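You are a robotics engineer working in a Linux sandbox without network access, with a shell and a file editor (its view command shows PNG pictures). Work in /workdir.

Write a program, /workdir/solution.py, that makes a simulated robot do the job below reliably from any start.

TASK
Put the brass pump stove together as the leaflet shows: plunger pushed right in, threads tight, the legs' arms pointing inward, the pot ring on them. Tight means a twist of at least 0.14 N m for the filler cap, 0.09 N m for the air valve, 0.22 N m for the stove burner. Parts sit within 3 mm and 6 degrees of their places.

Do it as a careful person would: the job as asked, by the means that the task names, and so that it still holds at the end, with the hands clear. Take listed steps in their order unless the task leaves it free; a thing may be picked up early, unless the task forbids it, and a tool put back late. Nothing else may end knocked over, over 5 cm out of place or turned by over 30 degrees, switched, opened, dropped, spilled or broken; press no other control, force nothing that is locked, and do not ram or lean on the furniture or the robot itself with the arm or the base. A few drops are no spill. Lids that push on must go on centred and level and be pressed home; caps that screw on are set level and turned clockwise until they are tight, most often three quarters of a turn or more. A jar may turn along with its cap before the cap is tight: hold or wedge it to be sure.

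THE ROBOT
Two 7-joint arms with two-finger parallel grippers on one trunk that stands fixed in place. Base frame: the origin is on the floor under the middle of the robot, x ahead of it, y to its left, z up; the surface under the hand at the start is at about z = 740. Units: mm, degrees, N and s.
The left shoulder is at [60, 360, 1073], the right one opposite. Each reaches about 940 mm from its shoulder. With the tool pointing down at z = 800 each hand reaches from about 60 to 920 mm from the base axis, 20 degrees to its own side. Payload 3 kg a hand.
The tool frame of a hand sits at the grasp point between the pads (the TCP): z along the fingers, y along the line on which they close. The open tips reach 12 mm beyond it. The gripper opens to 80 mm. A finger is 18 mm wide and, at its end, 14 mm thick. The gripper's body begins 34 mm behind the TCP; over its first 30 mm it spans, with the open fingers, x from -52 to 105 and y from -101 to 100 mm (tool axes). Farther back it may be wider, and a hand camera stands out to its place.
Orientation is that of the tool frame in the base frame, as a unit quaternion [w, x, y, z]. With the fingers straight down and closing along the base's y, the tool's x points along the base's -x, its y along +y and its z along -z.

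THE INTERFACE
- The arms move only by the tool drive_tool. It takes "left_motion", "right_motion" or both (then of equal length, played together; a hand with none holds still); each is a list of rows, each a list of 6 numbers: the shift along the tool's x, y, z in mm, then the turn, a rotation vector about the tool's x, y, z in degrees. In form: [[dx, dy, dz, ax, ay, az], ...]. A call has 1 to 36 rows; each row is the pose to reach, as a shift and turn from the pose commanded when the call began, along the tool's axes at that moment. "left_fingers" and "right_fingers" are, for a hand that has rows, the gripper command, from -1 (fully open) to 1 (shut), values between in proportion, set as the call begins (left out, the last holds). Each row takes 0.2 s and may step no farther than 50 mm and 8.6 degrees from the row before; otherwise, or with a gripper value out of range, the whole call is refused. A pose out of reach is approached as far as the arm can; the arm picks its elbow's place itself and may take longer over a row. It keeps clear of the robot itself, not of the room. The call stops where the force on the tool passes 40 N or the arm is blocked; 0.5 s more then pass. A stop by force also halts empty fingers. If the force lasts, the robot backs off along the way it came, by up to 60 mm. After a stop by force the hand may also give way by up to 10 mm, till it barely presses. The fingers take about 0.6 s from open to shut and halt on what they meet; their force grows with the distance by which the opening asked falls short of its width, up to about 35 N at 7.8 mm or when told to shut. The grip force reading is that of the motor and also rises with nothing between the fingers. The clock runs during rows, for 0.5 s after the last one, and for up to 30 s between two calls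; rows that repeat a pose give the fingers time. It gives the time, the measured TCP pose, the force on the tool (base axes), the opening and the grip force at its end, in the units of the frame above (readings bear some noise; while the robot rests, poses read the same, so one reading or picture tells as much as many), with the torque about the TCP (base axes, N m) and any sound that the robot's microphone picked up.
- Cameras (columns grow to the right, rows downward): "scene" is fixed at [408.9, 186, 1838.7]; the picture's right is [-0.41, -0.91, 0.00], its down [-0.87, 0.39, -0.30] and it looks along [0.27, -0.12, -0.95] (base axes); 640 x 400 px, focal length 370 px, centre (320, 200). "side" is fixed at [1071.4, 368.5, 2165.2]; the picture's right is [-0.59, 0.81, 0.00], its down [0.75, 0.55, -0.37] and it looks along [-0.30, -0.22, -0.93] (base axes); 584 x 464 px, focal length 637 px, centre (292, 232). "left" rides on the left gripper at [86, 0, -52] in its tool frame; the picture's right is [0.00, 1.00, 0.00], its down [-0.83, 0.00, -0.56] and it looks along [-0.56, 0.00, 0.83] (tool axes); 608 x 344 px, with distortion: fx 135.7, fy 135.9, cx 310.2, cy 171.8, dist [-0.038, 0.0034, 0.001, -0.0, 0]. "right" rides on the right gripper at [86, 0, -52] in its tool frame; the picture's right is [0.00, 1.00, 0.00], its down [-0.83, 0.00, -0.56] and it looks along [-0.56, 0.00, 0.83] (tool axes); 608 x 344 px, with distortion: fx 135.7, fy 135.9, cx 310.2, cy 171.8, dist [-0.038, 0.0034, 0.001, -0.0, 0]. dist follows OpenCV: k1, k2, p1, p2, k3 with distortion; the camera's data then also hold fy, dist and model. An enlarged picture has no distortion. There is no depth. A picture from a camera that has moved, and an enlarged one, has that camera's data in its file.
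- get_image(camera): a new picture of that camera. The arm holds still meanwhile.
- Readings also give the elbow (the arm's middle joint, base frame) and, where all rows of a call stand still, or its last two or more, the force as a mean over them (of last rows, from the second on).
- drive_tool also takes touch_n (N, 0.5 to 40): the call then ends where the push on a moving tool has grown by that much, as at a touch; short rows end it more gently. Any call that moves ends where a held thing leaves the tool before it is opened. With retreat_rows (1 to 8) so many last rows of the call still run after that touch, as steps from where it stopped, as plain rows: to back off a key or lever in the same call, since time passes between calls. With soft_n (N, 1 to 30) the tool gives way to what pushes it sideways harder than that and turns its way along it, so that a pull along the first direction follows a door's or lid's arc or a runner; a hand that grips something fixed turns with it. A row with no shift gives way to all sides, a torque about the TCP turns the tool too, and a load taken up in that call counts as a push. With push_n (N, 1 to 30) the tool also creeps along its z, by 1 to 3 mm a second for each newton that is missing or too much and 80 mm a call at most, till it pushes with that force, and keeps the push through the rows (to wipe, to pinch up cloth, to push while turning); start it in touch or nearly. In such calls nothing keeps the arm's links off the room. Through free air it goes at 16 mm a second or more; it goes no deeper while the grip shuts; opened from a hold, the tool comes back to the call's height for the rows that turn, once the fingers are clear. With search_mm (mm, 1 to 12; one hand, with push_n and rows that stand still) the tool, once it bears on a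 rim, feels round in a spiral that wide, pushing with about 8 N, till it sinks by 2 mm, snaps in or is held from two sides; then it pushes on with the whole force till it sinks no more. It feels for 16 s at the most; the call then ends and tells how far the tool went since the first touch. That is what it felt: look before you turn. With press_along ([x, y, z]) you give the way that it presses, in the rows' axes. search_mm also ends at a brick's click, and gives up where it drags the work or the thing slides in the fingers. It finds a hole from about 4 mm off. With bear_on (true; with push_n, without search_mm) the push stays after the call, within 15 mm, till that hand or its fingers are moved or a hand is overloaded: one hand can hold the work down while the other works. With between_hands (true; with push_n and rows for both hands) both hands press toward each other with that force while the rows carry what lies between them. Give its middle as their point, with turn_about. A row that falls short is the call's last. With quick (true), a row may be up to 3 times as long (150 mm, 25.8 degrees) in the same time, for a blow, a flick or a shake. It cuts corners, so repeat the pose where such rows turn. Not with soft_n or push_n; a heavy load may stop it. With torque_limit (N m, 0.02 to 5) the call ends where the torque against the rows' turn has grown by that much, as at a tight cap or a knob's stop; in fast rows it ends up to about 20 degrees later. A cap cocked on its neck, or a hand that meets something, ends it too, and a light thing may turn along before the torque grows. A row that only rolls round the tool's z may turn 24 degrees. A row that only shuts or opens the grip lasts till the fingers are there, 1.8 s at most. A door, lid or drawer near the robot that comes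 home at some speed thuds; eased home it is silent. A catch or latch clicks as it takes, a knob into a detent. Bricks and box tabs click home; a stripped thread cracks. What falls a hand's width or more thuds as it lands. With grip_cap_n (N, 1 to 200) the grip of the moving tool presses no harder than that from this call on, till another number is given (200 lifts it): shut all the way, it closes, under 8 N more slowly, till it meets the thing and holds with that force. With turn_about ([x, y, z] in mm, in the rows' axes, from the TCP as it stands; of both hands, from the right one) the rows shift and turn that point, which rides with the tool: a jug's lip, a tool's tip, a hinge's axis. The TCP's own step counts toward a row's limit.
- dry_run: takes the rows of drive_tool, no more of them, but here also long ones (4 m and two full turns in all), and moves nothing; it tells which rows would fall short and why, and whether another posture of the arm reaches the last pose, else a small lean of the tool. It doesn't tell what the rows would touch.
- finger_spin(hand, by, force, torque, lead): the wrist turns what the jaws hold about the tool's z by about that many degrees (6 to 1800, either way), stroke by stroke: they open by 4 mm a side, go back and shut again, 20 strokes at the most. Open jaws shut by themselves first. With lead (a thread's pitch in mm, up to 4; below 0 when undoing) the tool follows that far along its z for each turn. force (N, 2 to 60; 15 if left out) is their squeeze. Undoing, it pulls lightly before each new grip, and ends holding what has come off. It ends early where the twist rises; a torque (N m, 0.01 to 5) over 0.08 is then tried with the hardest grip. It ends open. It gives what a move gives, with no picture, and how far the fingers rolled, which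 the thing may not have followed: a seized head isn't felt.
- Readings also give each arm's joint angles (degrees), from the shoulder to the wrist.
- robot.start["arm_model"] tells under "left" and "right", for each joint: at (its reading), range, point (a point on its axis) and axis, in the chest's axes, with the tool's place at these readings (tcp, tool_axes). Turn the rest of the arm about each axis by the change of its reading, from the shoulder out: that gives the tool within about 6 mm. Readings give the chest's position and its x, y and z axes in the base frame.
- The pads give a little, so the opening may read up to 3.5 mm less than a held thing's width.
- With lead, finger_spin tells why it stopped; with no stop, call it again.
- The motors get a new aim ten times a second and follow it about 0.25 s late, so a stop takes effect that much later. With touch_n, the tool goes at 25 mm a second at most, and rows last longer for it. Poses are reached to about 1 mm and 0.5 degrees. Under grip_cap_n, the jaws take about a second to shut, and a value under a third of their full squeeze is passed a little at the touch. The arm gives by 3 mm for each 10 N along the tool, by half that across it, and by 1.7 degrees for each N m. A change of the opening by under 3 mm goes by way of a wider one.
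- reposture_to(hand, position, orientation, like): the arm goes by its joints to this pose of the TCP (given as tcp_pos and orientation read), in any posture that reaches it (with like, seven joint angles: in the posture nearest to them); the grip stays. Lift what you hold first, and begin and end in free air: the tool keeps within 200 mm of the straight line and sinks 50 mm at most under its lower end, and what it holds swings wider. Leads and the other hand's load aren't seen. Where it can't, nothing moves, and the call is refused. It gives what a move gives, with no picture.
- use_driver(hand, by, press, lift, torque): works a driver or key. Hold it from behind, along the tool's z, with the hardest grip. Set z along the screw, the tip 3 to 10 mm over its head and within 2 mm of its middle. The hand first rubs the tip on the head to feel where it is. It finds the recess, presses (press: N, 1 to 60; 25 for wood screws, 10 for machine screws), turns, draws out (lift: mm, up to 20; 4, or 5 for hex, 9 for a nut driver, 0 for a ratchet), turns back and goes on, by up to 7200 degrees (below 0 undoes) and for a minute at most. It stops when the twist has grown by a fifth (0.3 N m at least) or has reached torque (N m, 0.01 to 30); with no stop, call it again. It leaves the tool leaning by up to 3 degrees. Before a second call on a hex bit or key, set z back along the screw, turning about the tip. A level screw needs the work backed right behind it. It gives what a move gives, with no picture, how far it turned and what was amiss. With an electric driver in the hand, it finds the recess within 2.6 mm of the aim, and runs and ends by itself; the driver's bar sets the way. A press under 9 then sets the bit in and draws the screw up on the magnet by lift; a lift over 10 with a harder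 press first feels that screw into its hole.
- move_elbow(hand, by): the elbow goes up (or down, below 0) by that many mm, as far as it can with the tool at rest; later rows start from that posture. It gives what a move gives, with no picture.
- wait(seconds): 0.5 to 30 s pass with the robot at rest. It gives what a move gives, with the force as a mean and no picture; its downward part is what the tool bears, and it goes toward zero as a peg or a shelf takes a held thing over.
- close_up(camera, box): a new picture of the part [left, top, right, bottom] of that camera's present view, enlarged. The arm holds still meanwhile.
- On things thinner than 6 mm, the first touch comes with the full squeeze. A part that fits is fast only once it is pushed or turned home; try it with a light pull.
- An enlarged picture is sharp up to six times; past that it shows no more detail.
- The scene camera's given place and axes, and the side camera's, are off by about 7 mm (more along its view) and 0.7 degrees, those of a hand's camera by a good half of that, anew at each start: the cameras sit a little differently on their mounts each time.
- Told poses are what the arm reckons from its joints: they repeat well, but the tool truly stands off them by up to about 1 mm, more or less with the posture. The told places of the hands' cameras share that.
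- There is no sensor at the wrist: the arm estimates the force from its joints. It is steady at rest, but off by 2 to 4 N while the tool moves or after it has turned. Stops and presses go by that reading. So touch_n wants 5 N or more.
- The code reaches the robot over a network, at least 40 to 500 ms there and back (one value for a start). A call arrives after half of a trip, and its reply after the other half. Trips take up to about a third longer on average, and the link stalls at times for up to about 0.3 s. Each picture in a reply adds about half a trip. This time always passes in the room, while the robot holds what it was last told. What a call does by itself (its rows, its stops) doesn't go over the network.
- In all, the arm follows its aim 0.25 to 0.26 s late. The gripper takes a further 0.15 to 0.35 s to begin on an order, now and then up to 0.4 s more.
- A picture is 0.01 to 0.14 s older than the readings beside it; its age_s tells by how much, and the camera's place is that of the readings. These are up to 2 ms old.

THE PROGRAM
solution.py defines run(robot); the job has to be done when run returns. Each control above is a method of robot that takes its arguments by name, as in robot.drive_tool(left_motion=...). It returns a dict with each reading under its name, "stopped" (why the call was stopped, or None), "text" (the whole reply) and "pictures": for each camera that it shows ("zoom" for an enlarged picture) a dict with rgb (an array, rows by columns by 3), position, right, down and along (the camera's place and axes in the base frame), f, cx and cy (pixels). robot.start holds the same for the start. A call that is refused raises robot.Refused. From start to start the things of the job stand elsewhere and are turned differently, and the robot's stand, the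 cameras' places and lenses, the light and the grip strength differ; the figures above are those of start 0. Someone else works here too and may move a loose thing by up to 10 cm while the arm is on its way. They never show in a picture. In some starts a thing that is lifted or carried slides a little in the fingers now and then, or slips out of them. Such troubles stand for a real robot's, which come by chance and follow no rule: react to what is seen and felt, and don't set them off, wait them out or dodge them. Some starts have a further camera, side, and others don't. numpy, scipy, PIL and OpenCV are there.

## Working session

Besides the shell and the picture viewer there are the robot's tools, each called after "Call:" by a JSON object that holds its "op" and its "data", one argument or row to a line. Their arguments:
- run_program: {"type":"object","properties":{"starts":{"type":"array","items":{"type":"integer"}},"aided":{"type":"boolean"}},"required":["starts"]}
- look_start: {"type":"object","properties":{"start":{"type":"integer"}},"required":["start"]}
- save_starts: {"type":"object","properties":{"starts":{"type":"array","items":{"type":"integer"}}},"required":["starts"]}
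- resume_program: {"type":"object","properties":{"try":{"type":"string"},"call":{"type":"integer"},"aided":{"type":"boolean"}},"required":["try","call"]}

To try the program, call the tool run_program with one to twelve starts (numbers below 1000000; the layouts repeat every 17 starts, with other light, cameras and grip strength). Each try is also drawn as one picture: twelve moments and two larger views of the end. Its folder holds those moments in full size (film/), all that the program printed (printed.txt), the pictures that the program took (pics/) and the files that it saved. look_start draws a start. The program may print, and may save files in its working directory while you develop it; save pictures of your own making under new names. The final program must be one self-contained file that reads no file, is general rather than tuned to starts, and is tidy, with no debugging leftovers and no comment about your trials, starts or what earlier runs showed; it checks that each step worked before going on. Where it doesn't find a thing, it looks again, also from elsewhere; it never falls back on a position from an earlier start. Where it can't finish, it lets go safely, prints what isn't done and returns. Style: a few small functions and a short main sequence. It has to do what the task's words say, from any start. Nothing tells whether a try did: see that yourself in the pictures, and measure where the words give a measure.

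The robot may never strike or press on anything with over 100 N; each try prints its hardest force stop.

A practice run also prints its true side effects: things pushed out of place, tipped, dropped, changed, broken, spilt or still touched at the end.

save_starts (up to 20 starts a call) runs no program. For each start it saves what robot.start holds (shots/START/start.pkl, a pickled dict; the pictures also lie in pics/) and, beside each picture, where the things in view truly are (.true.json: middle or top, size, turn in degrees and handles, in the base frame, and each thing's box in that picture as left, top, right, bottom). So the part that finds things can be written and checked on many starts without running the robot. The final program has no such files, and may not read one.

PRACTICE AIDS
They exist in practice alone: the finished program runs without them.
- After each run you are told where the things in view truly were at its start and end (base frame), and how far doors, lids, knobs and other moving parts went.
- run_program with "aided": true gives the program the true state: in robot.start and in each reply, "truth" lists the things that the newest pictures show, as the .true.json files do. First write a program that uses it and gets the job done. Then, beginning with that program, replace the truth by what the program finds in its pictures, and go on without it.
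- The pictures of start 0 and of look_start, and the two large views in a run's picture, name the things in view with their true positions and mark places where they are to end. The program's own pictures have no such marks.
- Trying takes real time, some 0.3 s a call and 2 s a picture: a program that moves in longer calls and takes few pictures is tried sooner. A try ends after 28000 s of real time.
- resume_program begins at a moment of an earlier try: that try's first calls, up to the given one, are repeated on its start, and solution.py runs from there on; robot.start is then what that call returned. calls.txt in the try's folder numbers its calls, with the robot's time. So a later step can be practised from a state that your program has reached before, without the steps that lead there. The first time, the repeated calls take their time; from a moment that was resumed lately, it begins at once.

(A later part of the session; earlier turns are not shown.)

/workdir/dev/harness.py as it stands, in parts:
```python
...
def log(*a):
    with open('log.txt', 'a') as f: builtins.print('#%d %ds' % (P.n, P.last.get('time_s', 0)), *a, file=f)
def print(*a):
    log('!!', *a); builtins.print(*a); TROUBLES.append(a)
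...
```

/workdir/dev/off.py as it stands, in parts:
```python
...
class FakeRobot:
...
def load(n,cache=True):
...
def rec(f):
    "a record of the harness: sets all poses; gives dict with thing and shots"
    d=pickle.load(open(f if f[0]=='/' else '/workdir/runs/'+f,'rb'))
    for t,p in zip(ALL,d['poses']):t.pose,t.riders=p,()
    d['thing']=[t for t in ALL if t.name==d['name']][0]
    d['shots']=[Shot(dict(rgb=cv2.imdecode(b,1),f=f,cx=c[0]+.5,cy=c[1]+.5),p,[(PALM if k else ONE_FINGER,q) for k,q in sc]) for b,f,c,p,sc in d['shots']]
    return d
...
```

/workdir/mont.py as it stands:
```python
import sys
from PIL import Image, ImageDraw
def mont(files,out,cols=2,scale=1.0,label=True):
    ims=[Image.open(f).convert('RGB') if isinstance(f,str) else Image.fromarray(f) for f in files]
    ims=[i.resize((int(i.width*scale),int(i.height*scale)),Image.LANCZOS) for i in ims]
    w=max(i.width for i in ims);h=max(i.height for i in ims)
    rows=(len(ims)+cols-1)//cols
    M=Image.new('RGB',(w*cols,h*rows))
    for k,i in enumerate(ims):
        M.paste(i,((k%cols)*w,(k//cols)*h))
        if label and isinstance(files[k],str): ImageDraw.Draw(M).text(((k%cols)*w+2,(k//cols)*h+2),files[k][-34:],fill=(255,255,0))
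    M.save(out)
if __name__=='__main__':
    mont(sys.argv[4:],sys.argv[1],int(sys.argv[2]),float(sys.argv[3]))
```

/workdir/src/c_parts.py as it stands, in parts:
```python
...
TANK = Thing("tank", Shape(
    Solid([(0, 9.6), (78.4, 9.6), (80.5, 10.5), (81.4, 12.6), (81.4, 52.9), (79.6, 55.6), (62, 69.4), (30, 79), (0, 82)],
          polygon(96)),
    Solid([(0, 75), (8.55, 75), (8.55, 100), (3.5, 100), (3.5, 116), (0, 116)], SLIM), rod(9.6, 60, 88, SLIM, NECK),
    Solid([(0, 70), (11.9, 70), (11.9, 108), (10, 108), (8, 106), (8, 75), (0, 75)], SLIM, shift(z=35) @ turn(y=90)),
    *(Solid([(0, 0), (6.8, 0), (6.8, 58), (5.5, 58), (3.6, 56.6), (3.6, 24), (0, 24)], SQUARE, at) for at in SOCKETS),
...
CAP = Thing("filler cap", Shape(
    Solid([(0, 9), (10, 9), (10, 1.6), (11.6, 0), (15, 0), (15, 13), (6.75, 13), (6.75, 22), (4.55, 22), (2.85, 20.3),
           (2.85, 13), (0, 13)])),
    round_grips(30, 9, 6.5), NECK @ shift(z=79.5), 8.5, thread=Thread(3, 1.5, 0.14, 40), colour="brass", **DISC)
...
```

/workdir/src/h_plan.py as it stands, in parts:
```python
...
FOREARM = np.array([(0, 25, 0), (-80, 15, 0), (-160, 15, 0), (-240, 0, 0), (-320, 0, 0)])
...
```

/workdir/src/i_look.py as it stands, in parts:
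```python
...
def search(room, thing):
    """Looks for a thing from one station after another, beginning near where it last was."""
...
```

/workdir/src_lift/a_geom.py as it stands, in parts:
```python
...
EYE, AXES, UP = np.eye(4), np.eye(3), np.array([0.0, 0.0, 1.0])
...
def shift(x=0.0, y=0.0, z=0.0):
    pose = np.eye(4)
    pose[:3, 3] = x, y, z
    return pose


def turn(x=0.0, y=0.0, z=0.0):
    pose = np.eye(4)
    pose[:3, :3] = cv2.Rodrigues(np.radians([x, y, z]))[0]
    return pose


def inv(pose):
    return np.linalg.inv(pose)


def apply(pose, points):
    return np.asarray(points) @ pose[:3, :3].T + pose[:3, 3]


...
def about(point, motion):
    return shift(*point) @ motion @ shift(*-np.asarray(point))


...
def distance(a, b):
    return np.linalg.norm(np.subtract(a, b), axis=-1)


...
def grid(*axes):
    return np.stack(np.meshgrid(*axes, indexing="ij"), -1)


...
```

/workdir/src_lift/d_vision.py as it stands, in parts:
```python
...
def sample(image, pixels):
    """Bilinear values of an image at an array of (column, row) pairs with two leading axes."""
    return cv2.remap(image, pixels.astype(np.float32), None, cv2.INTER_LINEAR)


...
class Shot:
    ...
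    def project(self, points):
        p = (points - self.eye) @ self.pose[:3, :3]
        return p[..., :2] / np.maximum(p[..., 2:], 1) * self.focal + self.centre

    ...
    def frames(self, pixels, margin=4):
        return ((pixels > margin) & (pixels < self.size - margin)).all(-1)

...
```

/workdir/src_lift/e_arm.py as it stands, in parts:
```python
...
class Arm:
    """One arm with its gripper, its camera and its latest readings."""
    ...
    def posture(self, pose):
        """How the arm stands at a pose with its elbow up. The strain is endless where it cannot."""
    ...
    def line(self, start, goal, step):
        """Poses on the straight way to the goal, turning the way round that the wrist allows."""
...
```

```bash
cd /workdir && python dev/lg.py '034*'
```

```text
== 034_start11
#85 136s PLACE_TANK TANK; take tank L^0; take tank R^0
#112 216s CAP; take cap L^0; low4.6; seat[4.3 0.2 0.3]; t-6; t-3; t4; t0; t2; t0; t16; T14
  #180 sight tank sh 0.59/0.59 d [-0.4 -0.3 0] [0 0 -0.1] ERR[-1.2 -1.8 0] tilt 0/0 yaw0.0; T29; T4; T22; seat[-0.5 0.2 0.5]
#200 361s VALVE; take valve L^30
  #258 stop stopped in row 7 (left hand): the arm was blocked; the commanded pose is no
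  #258 !! Trouble: the fingers met something beside the valve.; take valve L^30
  #275 stop stopped in row 7 (left hand): the arm was blocked; the commanded pose is no
  #275 !! Trouble: the fingers met something beside the valve.; take valve L^30
  #292 stop stopped in row 8 (left hand): the arm was blocked; the commanded pose is no
  #292 !! Trouble: the fingers met something beside the valve.; take valve L^30
  #309 stop stopped in row 8 (left hand): the arm was blocked (forearm on something out
  #309 !! Trouble: the fingers met something beside the valve.; take valve L^30
  #326 stop stopped in row 9 (left hand): the arm was blocked (forearm on something out
  #326 !! Trouble: the fingers met something beside the valve.
#334 620s END CPU96 REAL524
== 034_start12
#88 180s PLACE_TANK TANK; take burner L^0; take burner R^90; low0.3; take dish L^0
  #127 stop stopped in row 14 (left hand): the held thing left the tool; the commanded
  #127 !! Trouble: the dish has slipped out of the fingers.
  #140 inspect dish False sh 0.09/0.09/0.09 [668.5 226.3 758.1] tilt0 yaw21 d0 ERR[14.5 116.3 12.1] tilt 0/0; take tank L^12; take tank R^0; take tank R^12; take tank L^0; take tank R^0; take tank L^0; take dish L^0; low0.1; take tank L^0
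#274 694s CAP; take cap L^0; low4.0; seat[4. 0.3 0.2]; t1; t-8; t8; t-14; t-4; t4; t17; T26; T25; T-11; T31; seat[-0.3 0.2 0.2]
#363 848s VALVE; take valve L^0; low3.4; seat[3.5 0.2 0.7]; t8; t-6; t5; t1; t-11; t15; T63
  #430 check_seat valve sh 0.33/0.67 d [0.1 0.1 -0.3] [0 -0.1 17.1] ERR[0.3 -0.2 -0.3] tilt 0/0 yaw1.0; seat[-0.3 0.2 0.1]
#430 973s PLUNGER; take plunger R^0; low67.6
  #445 stop stopped in row 3 (right hand): it sank and bears again, or is held from two
  #445 search ['the right tool went since the first touch: [-0.2, 66.9, 0.9]']; seat[0.7 1.4 1.7]
#450 1022s DISH; take dish L^0; low0.4; seat[0 0.6 0.4]
#467 1062s BURNER; take burner R^0; low4.6; seat[4.6 0.7 0.3]; t13; t-22; t-17; t-18; t3; t7; T24; T42; T27; seat[-0.2 0.4 0.3]
#544 1217s RING; take ring R^0; low-0.3; seat[-0.2 0.6 0.2]
#560 1254s SPREADER; take spreader R^0
  #568 sight_load spreader sh 0.61/0.31 d [-0.4 0.9 0.4] [0 0.1 0] ERR[0.6 -1.8 0.7] tilt 0/0; low-0.2; seat[0.3 0.1 0.2]
#576 1290s LEG 1; take leg 1 R^8
  #585 sight tank sh 0.61/0.61 d [0 -0.4 0] [0 0 -0.1] ERR[0.5 -1.8 0] tilt 0/0 yaw0.1; low-0.7
  #591 sight tank sh 0.61/0.61 d [-0.2 -0.1 0] [0 0 0] ERR[0.3 -1.9 0] tilt 0/0 yaw0.1
  #592 check_seat leg 1 sh 0.55/0.60 d [-0.2 -0.3 -1.8] [-0.2 -0.6 0.1] ERR[2.2 -1.7 -2.2] tilt 1/1 yaw0.2; seat[-2.5 1.2 0.7]
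#592 1326s LEG 2; take leg 2 R^2; low-0.9; seat[-0.6 0.9 0.4]
#608 1365s LEG 3; take leg 3 R^8; low-0.3
  #624 sight tank sh 0.60/0.60 d [0.3 -0.4 0] [0 0 -0.2] ERR[-0.2 -1.8 0] tilt 0/0 yaw0.2
  #625 check_seat leg 3 sh 0.50/0.50 d [0.1 -0.1 -0.1] [-0.9 -0.1 0.1] ERR[-1.3 -2.1 0] tilt 1/1 yaw0.3; seat[-0.4 1.7 0.8]
#625 1407s POT RING; take pot ring L^8; low0.7; seat[0.5 0.4 0.2]
#646 1459s END CPU241 REAL1174
== 034_start2
#89 133s PLACE_TANK TANK; take burner R^0; low-0.5; take tank L^12; take tank R^0; take tank R^0; take tank R^0; take tank L^0
#179 368s CAP; take cap L^0; low4.5; seat[4.2 0.2 0.5]; t-1; t5; t-4; t6; T40; T19; T25; seat[-0.1 0 0.5]
#246 480s VALVE; take pot ring L^0
  #254 sight_load pot ring sh 0.22/0.40 d [3. 2.3 0.5] [0.2 0.3 -3.5] ERR[0.2 0.7 0.1] tilt 0/0 yaw-0.5; low0.6; take valve L^30; low4.0; seat[4.6 0.7 0.5]; t-11; t-3; t9; t4; t9; t-7; t18; T50
  #337 check_seat valve sh 0.28/0.65 d [-0.1 0 0.1] [-0.2 -0.1 17.7] ERR[0.6 0.6 0.2] tilt 0/0 yaw1.3; seat[0.1 0.1 0.2]
#337 647s PLUNGER; take plunger R^0; low0.2; seat[0.2 0.3 0.6]
#356 692s DISH; take dish L^0; low0.2; seat[-0.5 1. 0.4]
#373 727s BURNER; take burner R^0; low4.5; seat[5.1 0.5 0.3]; t-2; t9; t-4; t5; t-4; t-4; T48; T14; T66; T55; seat[0.1 0.2 0.4]
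#456 869s RING; take ring R^0; low-0.5; seat[-0.1 0.5 0.1]
#472 901s SPREADER; take burner board R^0; take spreader R^18; low-0.4; seat[0.2 0.6 0.4]; take burner board R^0
  #505 sight burner board sh 0.33/0.33 d [0.2 -0.5 0] [0 0 -0.6] ERR[0.1 1. 0] tilt 0/0
  #515 inspect burner board True sh 0.57/0.57/0.57 [756.9 -312.1 761.] tilt0 yaw9 d1 ERR[-0.1 1.9 0] tilt 0/0
#515 1001s LEG 1; take leg 1 R^8; low-1.3; seat[-1.2 1.7 0.8]
#531 1030s LEG 2; take leg 2 R^8
  #540 sight tank sh 0.62/0.61 d [-0.3 0.9 0] [0 0 0.2] ERR[-0.5 1.9 0] tilt 0/0 yaw0.1; low-1.0
  #547 check_seat leg 2 sh 0.58/0.59 d [-1.1 -0.1 0.3] [0.3 1. 0.2] ERR[-1.6 2.6 -0.3] tilt 1/2 yaw0.0; seat[-0.7 2.6 1.]
#547 1064s LEG 3; take leg 3 R^14; low-0.8; seat[-0.6 1.5 0.5]
#564 1102s POT RING; take pot ring L^0
  #575 sight_load pot ring sh 0.27/0.44 d [2.6 -2.5 0.3] [0 0.2 -3.3] ERR[0.4 0.1 0.2] tilt 0/0 yaw-0.1; low1.5; seat[0.9 0.2 0.2]
#585 1149s END CPU149 REAL951
== 034_start4
#89 130s PLACE_TANK TANK; take tank L^0; take tank R^0; take tank L^0
#129 228s CAP; take cap L^0; low4.4; seat[3.9 0.3 0.5]; t2; t7; t-2; t5; t1; t-7; t17; T32; T8; T20; T9; T23; seat[-0.2 0 0.3]
#222 360s VALVE; take valve L^24; low3.5; seat[3.6 0.4 0.1]; t-8; t3; t2; t-4; t5; t10; T52
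  #290 check_seat valve sh 0.33/0.69 d [-0.1 -0.1 0.1] [-0.2 -0.2 17.9] ERR[-0.5 -0.4 0.2] tilt 0/0 yaw1.1; seat[0.1 0.2 0.3]
#290 476s PLUNGER; take plunger R^0; low66.4
  #304 stop stopped in row 3 (right hand): it sank and bears again, or is held from two
  #304 search ['the right tool went since the first touch: [1.4, 66.6, 0.3]']; seat[0 0.6 0.4]
#309 518s DISH; take dish L^0; low0.3; seat[0.2 1. 0.1]
#326 551s BURNER; take burner R^36; low5.6; seat[5.5 0.3 0.6]; t-4; t-3; t3; t-1; t-3; t11; T15; T60; T27; T40; seat[0.5 0.5 0.2]
#407 693s RING; take ring R^0; low0.5; seat[0 0.2 0.6]
#423 725s SPREADER; take spreader L^26; low0.5; seat[-0.2 0.6 0.1]
#442 773s LEG 1; take leg 1 R^8; low0.2; seat[0.6 0.5 0.2]
#459 806s LEG 2; take leg 2 R^14; low0.4
  #475 check_seat leg 2 sh 0.74/0.71 d [-0.5 0 0.6] [0.4 0.1 0] ERR[-0.1 2. 1.3] tilt 0/1 yaw-0.1; seat[0.9 0.5 0.3]
#475 841s LEG 3; take leg 3 R^2; low0.3; seat[0.9 1.4 0.8]
#492 878s POT RING; take pot ring L^0; low1.8; seat[0.8 0.5 0.5]
#513 922s END CPU106 REAL821
== 034_start7
#89 156s PLACE_TANK TANK; take burner R^0; low0.4; take spreader L^0; low0.2; take tank R^0
#139 316s CAP; take cap L^23
  #143 sight cap sh 0.05/0.10 d [0 0 0] [0 0 0] ERR[65.4 6.6 5.7] tilt 35/0
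  #143 !! Trouble: the cap is not where it was thought to be.
  #156 inspect cap False sh 0.33/0.25/0.25 [760.4 155.6 756.7] tilt35 yaw0 d0 ERR[65.4 6.6 5.7] tilt 35/0; take cap L^0; low4.5; seat[4.7 0.4 0.1]; t3; t-0; t2; t3; t-5; t1; t23; T2; T-4; T17; T7; T15; T7; T14; T4; T21; T15; T19; seat[-0.2 0.1 0.2]
#299 593s VALVE; take valve L^0; low3.4; seat[3.2 0.2 0.3]; t0; t5; t-1; t6; t7; t5; T52
  #366 check_seat valve sh 0.26/0.65 d [0.1 0.1 0.1] [0 -0.4 16.7] ERR[0.5 0.8 0.2] tilt 0/0 yaw0.4; seat[0.1 0.2 0.4]
#366 716s PLUNGER; take plunger R^0; low65.5
  #380 search ['the right tool went since the first touch: [1.4, 11.6, 0.5]']
  #384 sight tank sh 0.22/0.62 d [3.4 11.1 0] [0 0 -0.5] ERR[0.6 1.2 0] tilt 0/0 yaw0.4
  #385 check_seat plunger sh 0.20/0.57 d [-2. -11.2 0] [0.8 0.2 0] ERR[0.5 1.1 0.9] tilt 91/90; seat[-0.5 1.4 0.6]
#385 778s DISH; take dish R^18; low-0.1; seat[0.1 0.9 0.1]
#401 825s BURNER; take burner R^0; low5.3; seat[5.5 0.1 0.1]; t-3; t2; t-5; t-3; t-3; t12; T22; T44; T17; T23; seat[0.4 0.2 0.1]
#482 989s RING; take ring R^0; low0.1; seat[0.6 0.2 0.1]
#498 1026s SPREADER; take spreader L^0; low-0.3; seat[-0.8 0.9 0.2]
#515 1062s LEG 1; take leg 1 R^8; low-0.2; seat[-0.2 0.6 0]
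#532 1101s LEG 2; take leg 2 R^8; low-0.2
  #548 check_seat leg 2 sh 0.63/0.65 d [0.2 -0.1 0.8] [0.6 -0.2 -0.2] ERR[1.1 2.9 0.9] tilt 1/1 yaw-0.7; seat[0.6 1.3 0.6]
#548 1141s LEG 3; take leg 3 R^8; low0.0
  #565 check_seat leg 3 sh 0.59/0.55 d [-0.1 0.3 0.3] [-0.2 0.1 0.1] ERR[-1.9 -0.9 0.7] tilt 0/2 yaw-0.9; seat[0.3 0.3 0.4]
#565 1184s POT RING; take pot ring L^0; low1.4; seat[1. 0.1 1.4]
#585 1234s END CPU152 REAL1039
== 034_start9
#87 137s PLACE_TANK TANK; take dish L^0; low0.1; take tank R^0; take tank L^0; take tank R^0
  #135 sight tank sh 0.57/0.57 d [-0.3 1.1 0] [0 0 0] ERR[-0.1 2. 0] tilt 0/0 yaw0.3
#146 314s CAP; take cap L^0; low4.0; seat[3.7 0.3 0.3]; t-9; t7; t-6; t15; T42; T7; T41; T17; seat[-0.7 0.2 0.4]
#217 439s VALVE; take valve L^0; low3.2; seat[2.8 0 0.8]; t-5; t-5; t-3; t-3; t-3; t6; T43
  #286 check_seat valve sh 0.27/0.64 d [0 0 -0.7] [0.2 -0.3 17.3] ERR[-0.3 0.2 -0.7] tilt 0/0 yaw0.9; seat[-0.7 0.1 0.4]
#286 572s PLUNGER; take plunger R^0
  #290 sight plunger sh 0.62/0.62 d [-0.2 1.5 0] [0 0 0] ERR[-0.6 2.2 0] tilt 90/90
  #295 sight tank sh 0.59/0.59 d [-0.4 1.7 0] [0 0 -0.1] ERR[-0.8 2. 0] tilt 0/0 yaw0.1
  #297 sight_load plunger sh 0.58/0.58 d [1. 0.4 0.2] [-0.1 0 0.2] ERR[-1.4 1.9 0.5] tilt 90/90; low66.2
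  #300 search ['the right tool went since the first touch: [-1.5, 11.1, 7.5]']
  #304 sight tank sh 0.24/0.54 d [-2.4 11.8 0] [0 0 0.4] ERR[-0.2 2.8 0] tilt 0/0 yaw0.5
  #305 check_seat plunger sh 0.10/0.25 d [0 0 0] [0 0 0] ERR[-2.2 14.6 7.8] tilt 90/90
  #305 !! Trouble: the plunger is not where it was thought to be.
  #317 inspect plunger True sh 0.71/0.66/0.49 [678.7 -63.7 773.1] tilt91 yaw19 d19 ERR[1.7 -1.7 -1.9] tilt 91/90; take plunger R^1
  #320 sight plunger sh 0.17/0.51 d [-2.6 6.1 0] [0 0 -0.6] ERR[-0.8 4.5 -1.9] tilt 91/90
  #320 !! Trouble: the plunger has moved.
#334 693s DISH; take dish L^0
  #338 sight dish sh 0.05/0.05 d [0 0 0] [0 0 0] ERR[-93.4 1.3 0] tilt 0/0
  #338 !! Trouble: the dish is not where it was thought to be.
  #348 inspect dish False sh 0.04/0.04/0.04 [767.6 444.3 746.] tilt0 yaw45 d0 ERR[-93.4 1.3 0] tilt 0/0; take dish L^6; low0.1; seat[-0.4 0.4 0.1]
#383 777s BURNER; take burner R^12
  #394 sight tank sh 0.62/0.62 d [-1.7 2.3 0] [0 0 -0.3] ERR[-1.4 2.2 0] tilt 0/0 yaw-0.0; low5.1; seat[5.1 2. 0.2]; t-2; t-1; t-1; t4; t-16; t3; T32; T49; T74
  #460 sight tank sh 0.69/0.69 d [0.3 2.5 0] [0 0 -1.6] ERR[-1.2 1.8 0] tilt 0/0 yaw0.2; seat[0.7 0.5 0.2]
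#461 932s RING; take ring R^0; low0.5; seat[0.4 0.3 0.6]
#477 967s SPREADER; take spreader R^0; take spreader L^90; low0.3; seat[0.6 0.6 0.1]
#503 1038s LEG 1; take leg 1 R^8; low0.4; seat[0.2 0.2 0.2]
#520 1075s LEG 2; take leg 2 R^2
  #529 sight tank sh 0.70/0.70 d [-0.1 0.8 0] [0 0 0.1] ERR[-1. 2.1 0] tilt 0/0 yaw0.3; low0.5
  #535 sight tank sh 0.66/0.66 d [-0.1 -0.3 0] [0 0 -0.1] ERR[-1.1 1.8 0] tilt 0/0 yaw0.2
  #536 check_seat leg 2 sh 0.71/0.74 d [1.7 0.5 0.8] [0.8 -1.6 0] ERR[1. 3. 1.6] tilt 2/2 yaw0.2; seat[1.3 5.3 2.]
#536 1114s LEG 3; take leg 3 R^14; low0.2
  #553 check_seat leg 3 sh 0.41/0.42 d [-0.3 0.3 0.8] [0.1 -0.1 -0.5] ERR[-2.1 -0.2 1.5] tilt 0/1 yaw-0.3; seat[0.9 0.6 0.4]
#553 1156s POT RING; take pot ring L^0; low1.0; seat[0.4 0.1 0.2]
#574 1205s END CPU152 REAL1030
```

```bash
cd /workdir && python dev/lg.py '034_start11' 200 262 -a | cut -c1-170; awk '$1>=250 && $1<=262 || $1>=304 && $1<=311' runs/034_start11/trace.txt | sed 's/  */ /g' | cut -d']' -f1-3; grep -n "309" runs/034_start11/calls.txt | head -3 | cut -c1-400
```

```text
== 034_start11
  #200 check_seat cap sh 0.53/0.53 d [0.1 -0.1 -0.5] [-0.3 0.4 -0.3] ERR[-1. -0.6 0] tilt 1/0
  #200 seat [-0.5 0.2 0.5]
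#200 361s VALVE
  #253 inspect valve True sh 0.69/0.56/0.49 [872.3 63.8 753.8] tilt0 yaw14 d1 ERR[-0.7 -1.2 -0.2] tilt 0/0 yaw0.1
  #253 take valve left [7.3 -29.1 -165.9] at [-1.8 0 27.1] open20 cost10.9
  #257 sight valve sh 0.63/0.63 d [-0.3 0 0] [0 0 -0.7] ERR[-1. -1.3 -0.2] tilt 0/0 yaw-0.6
  #258 stop stopped in row 7 (left hand): the arm was blocked; the commanded pose is no
  #258 !! Trouble: the fingers met something beside the valve.
250 drive_tool [808 214 921] [ 9 49 3 67 -2 64 12] [ 347 309 1220
252 drive_tool [741 -17 992] [26 51 5 52 -4 77 30] [ 324 222 1207
254 drive_tool [741 -16 992] [26 51 5 52 -4 77 30] [ 324 222 1207
255 drive_tool [838 51 853] [ 16 62 13 61 -41 42 -102] [ 360 256 1151
256 drive_tool [849 58 806] [ 16 69 12 56 -46 37 -115] [ 367 255 1113
258 drive_tool [859 61 787] [ 16 74 12 49 -45 38 -118] [ 368 253 1082
259 drive_tool [859 61 787] [ 16 74 12 49 -45 38 -118] [ 368 253 1082
260 drive_tool [837 55 826] [ 16 63 12 63 -47 36 -113] [ 362 258 1143
261 drive_tool [837 55 826] [ 16 63 12 63 -47 36 -114] [ 362 258 1143
262 drive_tool [748 119 940] [17 38 4 84 -6 55 0] [ 306 280 1272
305 drive_tool [809 214 920] [11 49 -1 66 1 65 11] [ 348 303 1216
306 drive_tool [845 75 819] [ 15 65 10 60 -40 38 -102] [ 365 261 1134
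307 drive_tool [849 58 806] [ 17 69 10 56 -44 38 -115] [ 366 252 1113
309 drive_tool [862 61 788] [ 17 75 11 48 -43 38 -120] [ 368 251 1078
310 drive_tool [862 61 788] [ 17 75 11 48 -43 38 -120] [ 368 251 1078
311 drive_tool [841 57 826] [ 16 64 10 62 -45 36 -115] [ 362 256 1141
309:309 563.0 s drive_tool
```

View /workdir/runs/034_start11/film.png

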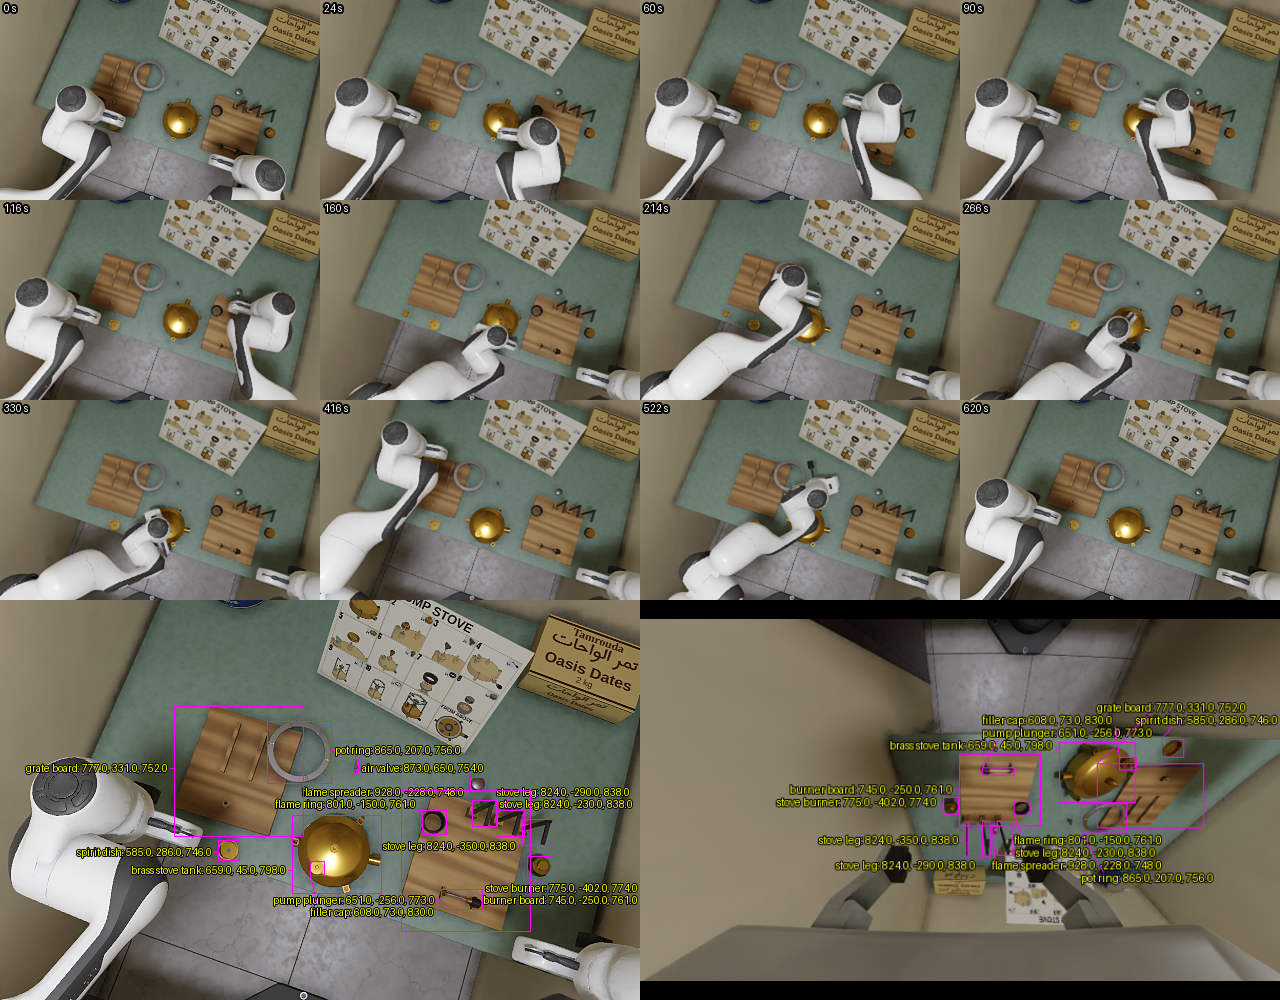

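```bash
cd /workdir && cat dev/off.py | head -60; cat dev/why.py | head -30; python dev/lg.py '034_start11' 0 86 -a | cut -c1-170
```

```text
# offline helpers on recorded surveys
import sys,glob,pickle,time,json;sys.path.insert(0,'/workdir/dev');sys.path.insert(0,'/workdir')
from mont import mont
for f in sorted(glob.glob('/workdir/src/*.py')):exec(compile(open(f).read(),f,'exec'))
np.set_printoptions(suppress=True,linewidth=200,precision=2)
STARTS=(0,2,3,4,5,7,8,9,11,12,14,16)
class FakeRobot:
    def __init__(s,n):s.start=pickle.load(open(f'/workdir/shots/{n}/start.pkl','rb'))
def load(n,cache=True):
    L=pickle.load(open(f'/workdir/runs/020_start{n}/log.pkl','rb'));r=FakeRobot(n);A={s:Arm(r,s) for s in('left','right')};V=[];F={};truth={}
    for p in L:
        a=A[p['side']];a.pose,a.width=p['tool'],p['width']
        if p['tag']=='fing':F[a]=p;continue
        V.append((a,Shot(p,a.pose@MOUNT,a.screens())));V[-1][1].tag=p['tag']
        for t in p.get('truth') or []:truth[t['name'],tuple(t['centre'])]=t
    for f in glob.glob(f'/workdir/shots/{n}/pics/*.true.json'):
        j=json.load(open(f))
        for t in (j if isinstance(j,list) else j['things']):truth[t['name'],tuple(t['centre'])]=t
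    fn=f'/workdir/runs/020_start{n}/mounts.pkl'
    if cache:
        M=pickle.load(open(fn,'rb'))
        for a,s in V:s.pose=s.pose@inv(MOUNT)@M[a.side]
    else:
        calibrate(V,F);pickle.dump({s:a.mount for s,a in A.items()},open(fn,'wb'))
    return A,[s for _,s in V],list(truth.values())
def draw(shot,items,s=1,flip=True,gam=.7):
    im=cv2.resize((255*(shot.rgb/255)**gam).astype('u1'),None,fx=s,fy=s,interpolation=cv2.INTER_CUBIC)
    for k,(sh,T) in enumerate(items):
        pts,px,n,d,w=shot.trace(sh,T,items[:k]+items[k+1:])
        if len(px)==0:continue
        _,m=shot.nearest_edges(px,n,d,max(.9,.4*shot.scale(apply(T,sh.middle))))
        for u,q in zip(px,m):
            x,y=np.round((u+.5)*s-.5).astype(int);im[y,x]=(0,255,0) if q>.4 else (255,0,255)
    return im[::-1,::-1].copy() if flip else im
NAME={'brass stove tank':TANK,'pump plunger':PLUNGER,'spirit dish':DISH,'flame ring':RING,'flame spreader':SPREADER,'pot ring':POT_RING,'filler cap':CAP,'air valve':VALVE,'stove burner':BURNER,'burner board':BURNER_BOARD,'grate board':GRATE_BOARD,'stove leg':LEGS[0]}
def centre(th,P=None):return apply(th.pose if P is None else P,(th.shape.low+th.shape.high)/2)
def tpose(t):
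    th=NAME[t['name']];R=turn(z=t['yaw']+90*(th in BOARDS))
    if th is PLUNGER:R=R@turn(x=-90)
    elif th in LEGS:R=R@turn(y=-2)
    elif t['tilt']==180:R=R@turn(x=180)
    return shift(*t['centre'])@R@shift(*-centre(th,EYE))
ALL=(*BOARDS,TANK,*PARTS)
def rec(f):
    "a record of the harness: sets all poses; gives dict with thing and shots"
    d=pickle.load(open(f if f[0]=='/' else '/workdir/runs/'+f,'rb'))
    for t,p in zip(ALL,d['poses']):t.pose,t.riders=p,()
    d['thing']=[t for t in ALL if t.name==d['name']][0]
    d['shots']=[Shot(dict(rgb=cv2.imdecode(b,1),f=f,cx=c[0]+.5,cy=c[1]+.5),p,[(PALM if k else ONE_FINGER,q) for k,q in sc]) for b,f,c,p,sc in d['shots']]
    return d
def recs(pat,name=None,tag=None):
    for f in sorted(glob.glob(f'/workdir/runs/{pat}/s[0-9]*.pkl')):
        d=pickle.load(open(f,'rb'))
        if name in(None,d['name']) and tag in(None,d['tag']):yield dict(rec(f),file=f[14:])
from t6 import *
from collections import Counter
def why(self,pose,boxes):
    posture=self.arm.posture(pose)
    if not np.isfinite(posture.strain):return 'reach'
    if self.admit(pose,boxes):return ''
    def who(p):
        return min([(distance(apply(t.pose,t.shape.skin),p).min(),short(t)) for t in known()]+[(.1,'room/arm')])[1]
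    q=apply(inv(pose),self.points);q[:,1]=abs(q[:,1])
    for k,b in enumerate(boxes):
        m=((q>=b[0])&(q<=b[1])).all(1)&(self.points[:,2]>743)
        if m.any():return 'box%d:%s'%(k,who(self.points[m][0]))
    balls=np.r_[apply(pose,[(0,0,-165),(0,0,-215)]),apply(posture.forearm,FOREARM)];d,i=self.tree.query(balls);m=d<[58,58,80,72,72,72,72]
    if m.any():return 'ball%d:%s'%(m.argmax(),who(self.points[i[m.argmax()]]))
    return 'table/wall'
def ways_in(p):return [p,p@shift(z=-20),p@shift(z=-45),shift(z=45)@p,*(shift(z=r)@q for r in(25,75,130) for q in(p,p@shift(z=-45)))]
def explain(room,th,goals,arms=None,k=6):
    G=grasps(th,goals,arms or room.arms);print(th.name,len(G))
    for g in G[:k]:
        ob=Obstacles(room,g.arm,th);e=eased(g,th,ob);B=hand_boxes(g.width,g.width+8,1.5)
        s=[(i,w) for i,q in enumerate(ways_in(th.pose@g.at@shift(z=-4.5))) if (w:=why(ob,q,B))][:3]
        if e:
            B=hand_boxes(g.width,g.width+12,3);s=Counter()
            for goal in goals:
                poses=[goal.pose@shift(z=way)@e.at for way in np.linspace(0,goal.way,4)]
                s[next(('%d %s'%(i,w) for i,p in enumerate((*poses,goal.hover()@e.at,*ways_in(poses[0]))) if (w:=why(ob,p,B))),'OK')]+=1
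        print('  ',g.arm.side[0],round(g.cost,1),lean_and_yaw(th.pose@g.at).round(),dict(s))
== 034_start11
  #56 inspect tank True sh 0.58/0.55/0.55 [699. -2.4 798.] tilt0 yaw-3 d1 ERR[-0.4 -0.7 0] tilt 0/0 yaw-0.4
  #61 inspect pot ring True sh 0.62/0.59/0.59 [864.2 206.1 755.4] tilt7 yaw34 d1 ERR[-0.8 -0.9 -0.6] tilt 7/7 yaw-0.5
  #66 inspect ring True sh 0.80/0.75/0.75 [800.3 -150.6 761.] tilt0 yaw-0 d0 ERR[-0.7 -0.6 0] tilt 0/0
  #71 inspect dish True sh 0.75/0.72/0.71 [584.5 285.7 746.] tilt0 yaw0 d1 ERR[-0.5 -0.3 0] tilt 0/0
  #76 inspect burner True sh 0.68/0.65/0.64 [774.2 -402.6 773.9] tilt0 yaw-1 d0 ERR[-0.8 -0.6 -0.1] tilt 0/0
  #80 inspect spreader True sh 0.80/0.68/0.68 [927. -229.1 748.5] tilt0 yaw-0 d0 ERR[-1. -1.1 0.5] tilt 0/0
  #85 inspect cap True sh 0.67/0.64/0.63 [591. 433.1 751.] tilt0 yaw-1 d2 ERR[0 -0.9 0] tilt 0/0
#85 136s PLACE_TANK TANK
  #85 take tank left [0 0 -3.4] at [-93. 0 53.6] open30 cost0.2
```

```bash
cd /workdir && cat > dev/q1.py <<'E'
from off import *
r=FakeRobot(11);a=Arm(r,'left')
d=rec('034_start11/s0257.pkl')
M=r.start['arm_model']['left']
def fk(q):
    T=EYE;out=[]
    for at,p,ax,qq in zip(M['at'],M['point'],M['axis'],q):
        out.append((apply(T,p)+r.start['chest position'],T[:3,:3]@ax))
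        T=T@about(p,turn(*(qq-at)*np.array(ax)))
    P=shift(*r.start['chest position'])@T@shift(*M['tcp']);P[:3,:3]=P[:3,:3]@np.array(M['tool_axes']).T
    return out,P
for q in ([16,74,12,49,-45,38,-118],[17,75,11,48,-43,38,-120]):
    J,P=fk(q)
    for j in J:print(j[0].round(),j[1])
    print(P)
    po=a.posture(P);print(po.forearm,po.strain)
    for t in (TANK,CAP):
        sk=apply(t.pose,t.shape.skin)
        B=apply(po.forearm,FOREARM)
        print(t.name,[round(distance(sk,b).min()) for b in B], apply(inv(po.forearm),sk[sk[:,2].argmax()]))
print(M['range'])
E
cd dev && OMP_NUM_THREADS=1 python q1.py
```

```text
[  60.  360. 1073.] [ 0.  0. -1.]
[  60.  360. 1073.] [0.28 0.96 0.  ]
[ 352.  276. 1160.] [-0.92  0.27 -0.28]
[ 368.  254. 1083.] [ 0.32  0.92 -0.2 ]
[706. 106. 948.] [-0.76  0.38  0.53]
[706. 106. 948.] [0.63 0.64 0.44]
[812.  51. 877.] [-0.49 -0.11  0.86]
[[  0.84   0.24   0.49 861.28]
 [  0.21  -0.97   0.11  61.74]
 [  0.51   0.01  -0.86 790.47]
 [  0.     0.     0.     1.  ]]
[[  0.78   0.58   0.25 702.31]
 [ -0.31   0.69  -0.65 101.27]
 [ -0.55   0.42   0.72 944.6 ]
 [  0.     0.     0.     1.  ]] 0.7730832038957812
tank [132, 162, 224, 279, 349] [  32.71 -100.69  -39.02]
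filler cap [160, 169, 215, 269, 340] [  -9.93 -125.32  -77.85]
[  60.  360. 1073.] [ 0.  0. -1.]
[  60.  360. 1073.] [0.29 0.96 0.  ]
[ 352.  271. 1155.] [-0.92  0.28 -0.26]
[ 367.  250. 1077.] [ 0.33  0.92 -0.18]
[704. 101. 941.] [-0.76  0.38  0.53]
[704. 101. 941.] [0.63 0.65 0.43]
[810.  46. 870.] [-0.48 -0.11  0.87]
[[  0.85   0.21   0.48 858.11]
 [  0.19  -0.98   0.11  56.2 ]
 [  0.5    0.    -0.87 782.73]
 [  0.     0.     0.     1.  ]]
[[  0.77   0.58   0.25 700.47]
 [ -0.32   0.7   -0.64  96.37]
 [ -0.55   0.41   0.73 938.07]
 [  0.     0.     0.     1.  ]] 0.7977303460377088
tank [124, 154, 217, 273, 343] [ 29.39 -92.84 -38.2 ]
filler cap [153, 161, 208, 263, 334] [ -13.23 -117.25  -77.19]
[[-164.0, 164.0], [-99.0, 99.0], [-164.0, 164.0], [6.0, 174.0], [-164.0, 164.0], [-33.0, 179.0], [-209.0, 119.0]]
```

```bash
cd /workdir && cat > dev/q2.py <<'E'
from off import *
import glob
for f in sorted(glob.glob('/workdir/runs/03[34]*/ck8*.pkl')):
    d=pickle.load(open(f,'rb'));print(f[14:],d['room']['walls'])
ims=[]
for n in (0,11,12):
    A,S,tr=load(n)
    G=grid(np.arange(1150,450,-2.),np.arange(900,-900,-2.),[740.])[:,:,0]
    im=np.zeros((*G.shape[:2],3),'u1');best=np.full(G.shape[:2],1e9)
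    for s in S:
        if s.tag!='pan':continue
        px=s.project(G);ok=s.frames(px)&(distance(G,s.eye)<best);best[ok]=distance(G,s.eye)[ok];im[ok]=sample(s.rgb,px)[ok]
    im=(255*(im/255)**.6).astype('u1')
    for y in range(-800,801,50):
        if abs(y)>=550:cv2.line(im,((900-y)//2,0),((900-y)//2,30),(255,255,0));cv2.putText(im,str(y//10),((900-y)//2-10,42),0,.3,(255,255,0))
    ims.append(im)
cv2.imwrite('/workdir/v/m.png',np.vstack(ims)[...,::-1])
E
cd dev && OMP_NUM_THREADS=1 python q2.py
```

```text
033_start0/ck89.pkl [-612.  632.]
033_start12/ck88.pkl [-612.  632.]
033_start16/ck89.pkl [-616.  636.]
033_start2/ck89.pkl [-612.  636.]
033_start7/ck89.pkl [-612.  632.]
033_start9/ck87.pkl [-612.  632.]
034_start11/ck85.pkl [-564.  684.]
034_start12/ck88.pkl [-616.  632.]
034_start2/ck89.pkl [-612.  636.]
034_start4/ck89.pkl [-564.  684.]
034_start7/ck89.pkl [-612.  632.]
034_start9/ck87.pkl [-616.  632.]
```

View /workdir/v/m.png

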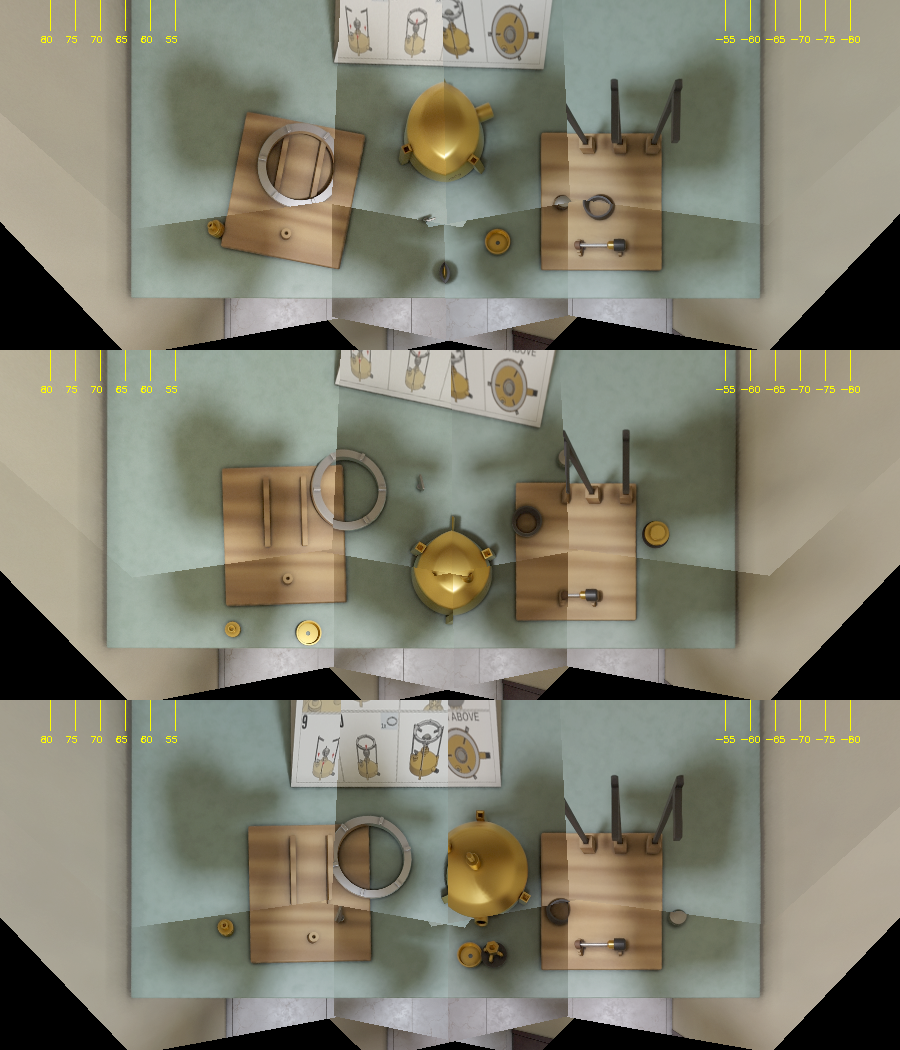

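```bash
cd /workdir && python - <<'E'
import glob,re
for f in sorted(glob.glob('runs/0[23]*/log.txt')):
    L=open(f).read().split('\n');k=0;ev=[]
    for l in L:
        if ' take ' in l and 'tank' not in l and 'board' not in l:k+=1
        if 'held thing left' in l:row=re.search(r'row (\d+)',l)[1]
        if 'slipped' in l:ev.append('SLIP %s lift%d row%s'%(l.split('the ')[1].split(' has')[0],k,row))
        if 'is not where' in l:ev.append('moved? %s %d'%(l.split('the ')[1].split(' is')[0],k))
    if k:print(f[5:-8],k,ev[:6])
E
cat dev/t6.py; cat dev/t6all.sh
```

```text
021_start1 4 ['moved? tank 4', 'moved? tank 4', 'moved? tank 4', 'moved? tank 4', 'moved? tank 4']
021_start6 1 ['moved? tank 1', 'moved? tank 1', 'moved? tank 1', 'moved? tank 1', 'moved? tank 1']
023_start1 8 []
025_start1 1 []
026_start1 7 []
027_start0 14 ['moved? burner 7']
027_start10 12 []
027_start16 15 ['SLIP burner lift4 row12']
027_start5 13 []
028_start12 14 ['moved? burner 1', 'SLIP spirit dish lift2 row8', 'SLIP pump plunger lift6 row8', 'moved? leg 2 14']
028_start2 3 ['moved? pot ring 3', 'moved? pot ring 3', 'moved? pot ring 3', 'moved? pot ring 3', 'moved? pot ring 3']
028_start3 9 []
028_start4 2 ['moved? air valve 2']
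028_start7 11 ['SLIP leg 2 lift11 row25']
029_start7 7 ['SLIP tank lift2 row8', 'SLIP tank lift2 row8', 'moved? filler cap 3']
030_start7 1 []
033_start0 2 []
033_start12 3 []
033_start2 1 []
033_start7 4 ['moved? burner 1', 'moved? flame spreader 3']
033_start9 1 ['SLIP spirit dish lift1 row24']
034_start11 6 []
034_start12 15 ['SLIP spirit dish lift3 row14']
034_start2 13 []
034_start4 11 []
034_start7 14 ['moved? filler cap 3']
034_start9 15 ['moved? pump plunger 4', 'moved? spirit dish 6']
# offline: whole job with a perfect kinematic robot and no vision
from off import *
import off
def fake_drive(s,rows,**o):
    rows=np.array(rows,float);d=np.diff(np.r_[np.zeros((1,6)),rows],axis=0)
    assert len(rows)<=36 and np.linalg.norm(d[:,:3],axis=1).max()<=50,rows
    R=Rotation.from_rotvec(np.r_[np.zeros((1,3)),rows[:,3:]],degrees=True);m=np.degrees((R[:-1].inv()*R[1:]).magnitude()).max()
    assert m<=(8.6 if np.abs(rows[:,3:5]).max()>0 else 24),m
    CL[0]+=.2*len(rows)+.8;s.note_pose(s.pose@as_pose(rows[-1]+[0,0,0,0,0,0]))
    if sys._getframe(2).f_code.co_name=='lower':s.note_pose(s.pose@s.hold@shift(*3*np.array(sys._getframe(2).f_locals["goal"].axis))@inv(s.hold))
    return False
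def fake_fingers(s,opening,force=200):
    L=sys._getframe(1).f_locals;CL[0]+=1.5
    s.width=min(opening,80) or (L.get('grasp') or L['part'].grips[0]).width
def fake_roll(s,deg,lead=0,**o):
    r=real_roll(s,deg,lead,**o);return r
real_roll=Arm.roll;Arm.drive,Arm.set_fingers,Arm.roll=fake_drive,fake_fingers,fake_roll;Arm.shoot=lambda s,*a:type('S',(),dict(eye=(s.pose@MOUNT)[:3,3],pose=s.pose@MOUNT))
off.is_tight=lambda p,t:p.thread.to_go<-10;Arm.raise_elbow=lambda s:0
off.track=lambda *a,**k:None
def fake_inspect(room,thing):
    arm=min(room.arms,key=lambda arm:distance(arm.shoulder,thing.middle));arm.open_wide()
    for pose in viewpoints(room,arm,thing):travel(room,arm,pose)
    thing.in_doubt=False;thing.move_to(settled(thing,thing.pose));return True
off.inspect=fake_inspect
def wrapf(name,show):
    f=getattr(off,name)
    def g(*a,**k):
        r=f(*a,**k);O.append(show(r,*a));return r
    setattr(off,name,g)
short=lambda t:t.name.split()[-1][:4] if t is not POT_RING else 'pot'
lean=lambda a:('^%d'%angle(a.pose[:3,2],-UP))*int(angle(a.pose[:3,2],-UP)>4)
wrapf('take',lambda r,room,t,g:'%s:%s%s%s'%(short(t),g.arm.side[0].upper(),lean(g.arm),'!'*int(g.opening<g.width+10)))
wrapf('carry',lambda r,room,a,goals:'>'+lean(a)+('(%d,%d,%d)'%(*r.pose[:2,3],heading(r.pose[:3,0])))*int(r.pose[2,3]<760 and a.load not in LEGS))
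wrapf('drag_board',lambda r,room,p:'(%d,%d)'%tuple(p[:2,3]))
O=[];CL=[0]
def once(room,step,*things):
    try:return step(room,*things) or True
    except Trouble as e:O.append("TROUBLE "+str(e))
off.persist=once
def from_ck(name):
    d=pickle.load(open('/workdir/runs/%s/ck%s.pkl'%tuple(name.split(':')),'rb'));room=Room.__new__(Room);room.__dict__=d['room'];r=FakeRobot(0);room.arms=[Arm(r,s) for s in('left','right')]
    for t,(p,k,q) in zip(ALL,d['things']):t.pose,t.riders,t.in_doubt=p,tuple(ALL[i] for i in k),q
    for a,o,s in zip(room.arms,room.arms[::-1],d['arms']):a.other=o;a.pose,a.width,a.mount=s['pose'],s['width'],s['mount']
    return r,room
def setup(n):
    if ':' in str(n):return from_ck(n)
    n=int(n)
    r=FakeRobot(n);arms=[Arm(r,s) for s in('left','right')];arms[0].other,arms[1].other=arms[::-1]
    for a in arms:a.pose=a.home
    like={1:3,15:3,6:0,10:0,13:0}.get(n,n);P,R=pickle.load(open(f'/workdir/runs/020_start{like}/found.pkl','rb'));room=Room.__new__(Room);room.__dict__=dict(R,board_home=None);room.arms=arms
    for t in (*BOARDS,TANK,*PARTS):t.pose,t.riders=P.get(t.name),()
    T={}
    for f in glob.glob(f'/workdir/shots/{n}/pics/*.true.json'):
        j=json.load(open(f))
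        for t in (j if isinstance(j,list) else j['things']):T[t['name']]=t
    for k,t in T.items():
        th=NAME.get(k)
        if th and (like!=n or t['tilt']==180 or th.pose is None or th is VALVE):
            th.pose=tpose(t)
            if t['tilt']==73:th.pose=shift(*t['centre'])@turn(z=100)@turn(x=73)@shift(z=-34)
            th.pose=settled(th,th.pose)
    for t,at in ON_BURNER_BOARD.items():t.pose=BURNER_BOARD.pose@at
    for t in known():t.in_doubt=False
    return r,room
for n in sys.argv[1:] if __name__=='__main__' else []:
    O.clear();CL[0]=0;t0=time.time();r,room=setup(n)
    off.survey=lambda r:(room,[]);off.find_all=lambda room,s:[fake_inspect(room,t) for t in(TANK,POT_RING,RING,DISH,BURNER,SPREADER,CAP,VALVE) if ':' not in n];off.print=lambda *a:O.append('\n   '+str(a[0]))
    try:run(r)
    except Trouble as e:O.append('FATAL '+str(e))
    print(n,'cpu%d sim%d'%(time.time()-t0,CL[0]),' '.join(O).replace(' >','>').replace('> ',' '),flush=True)
export OMP_NUM_THREADS=1; cd /workdir/dev; echo "$@" | tr ' ' '\n' | xargs -P2 -I{} sh -c 'timeout 150 python t6.py {} 2>&1 | tail -4 | grep . || echo {} timeout'
```

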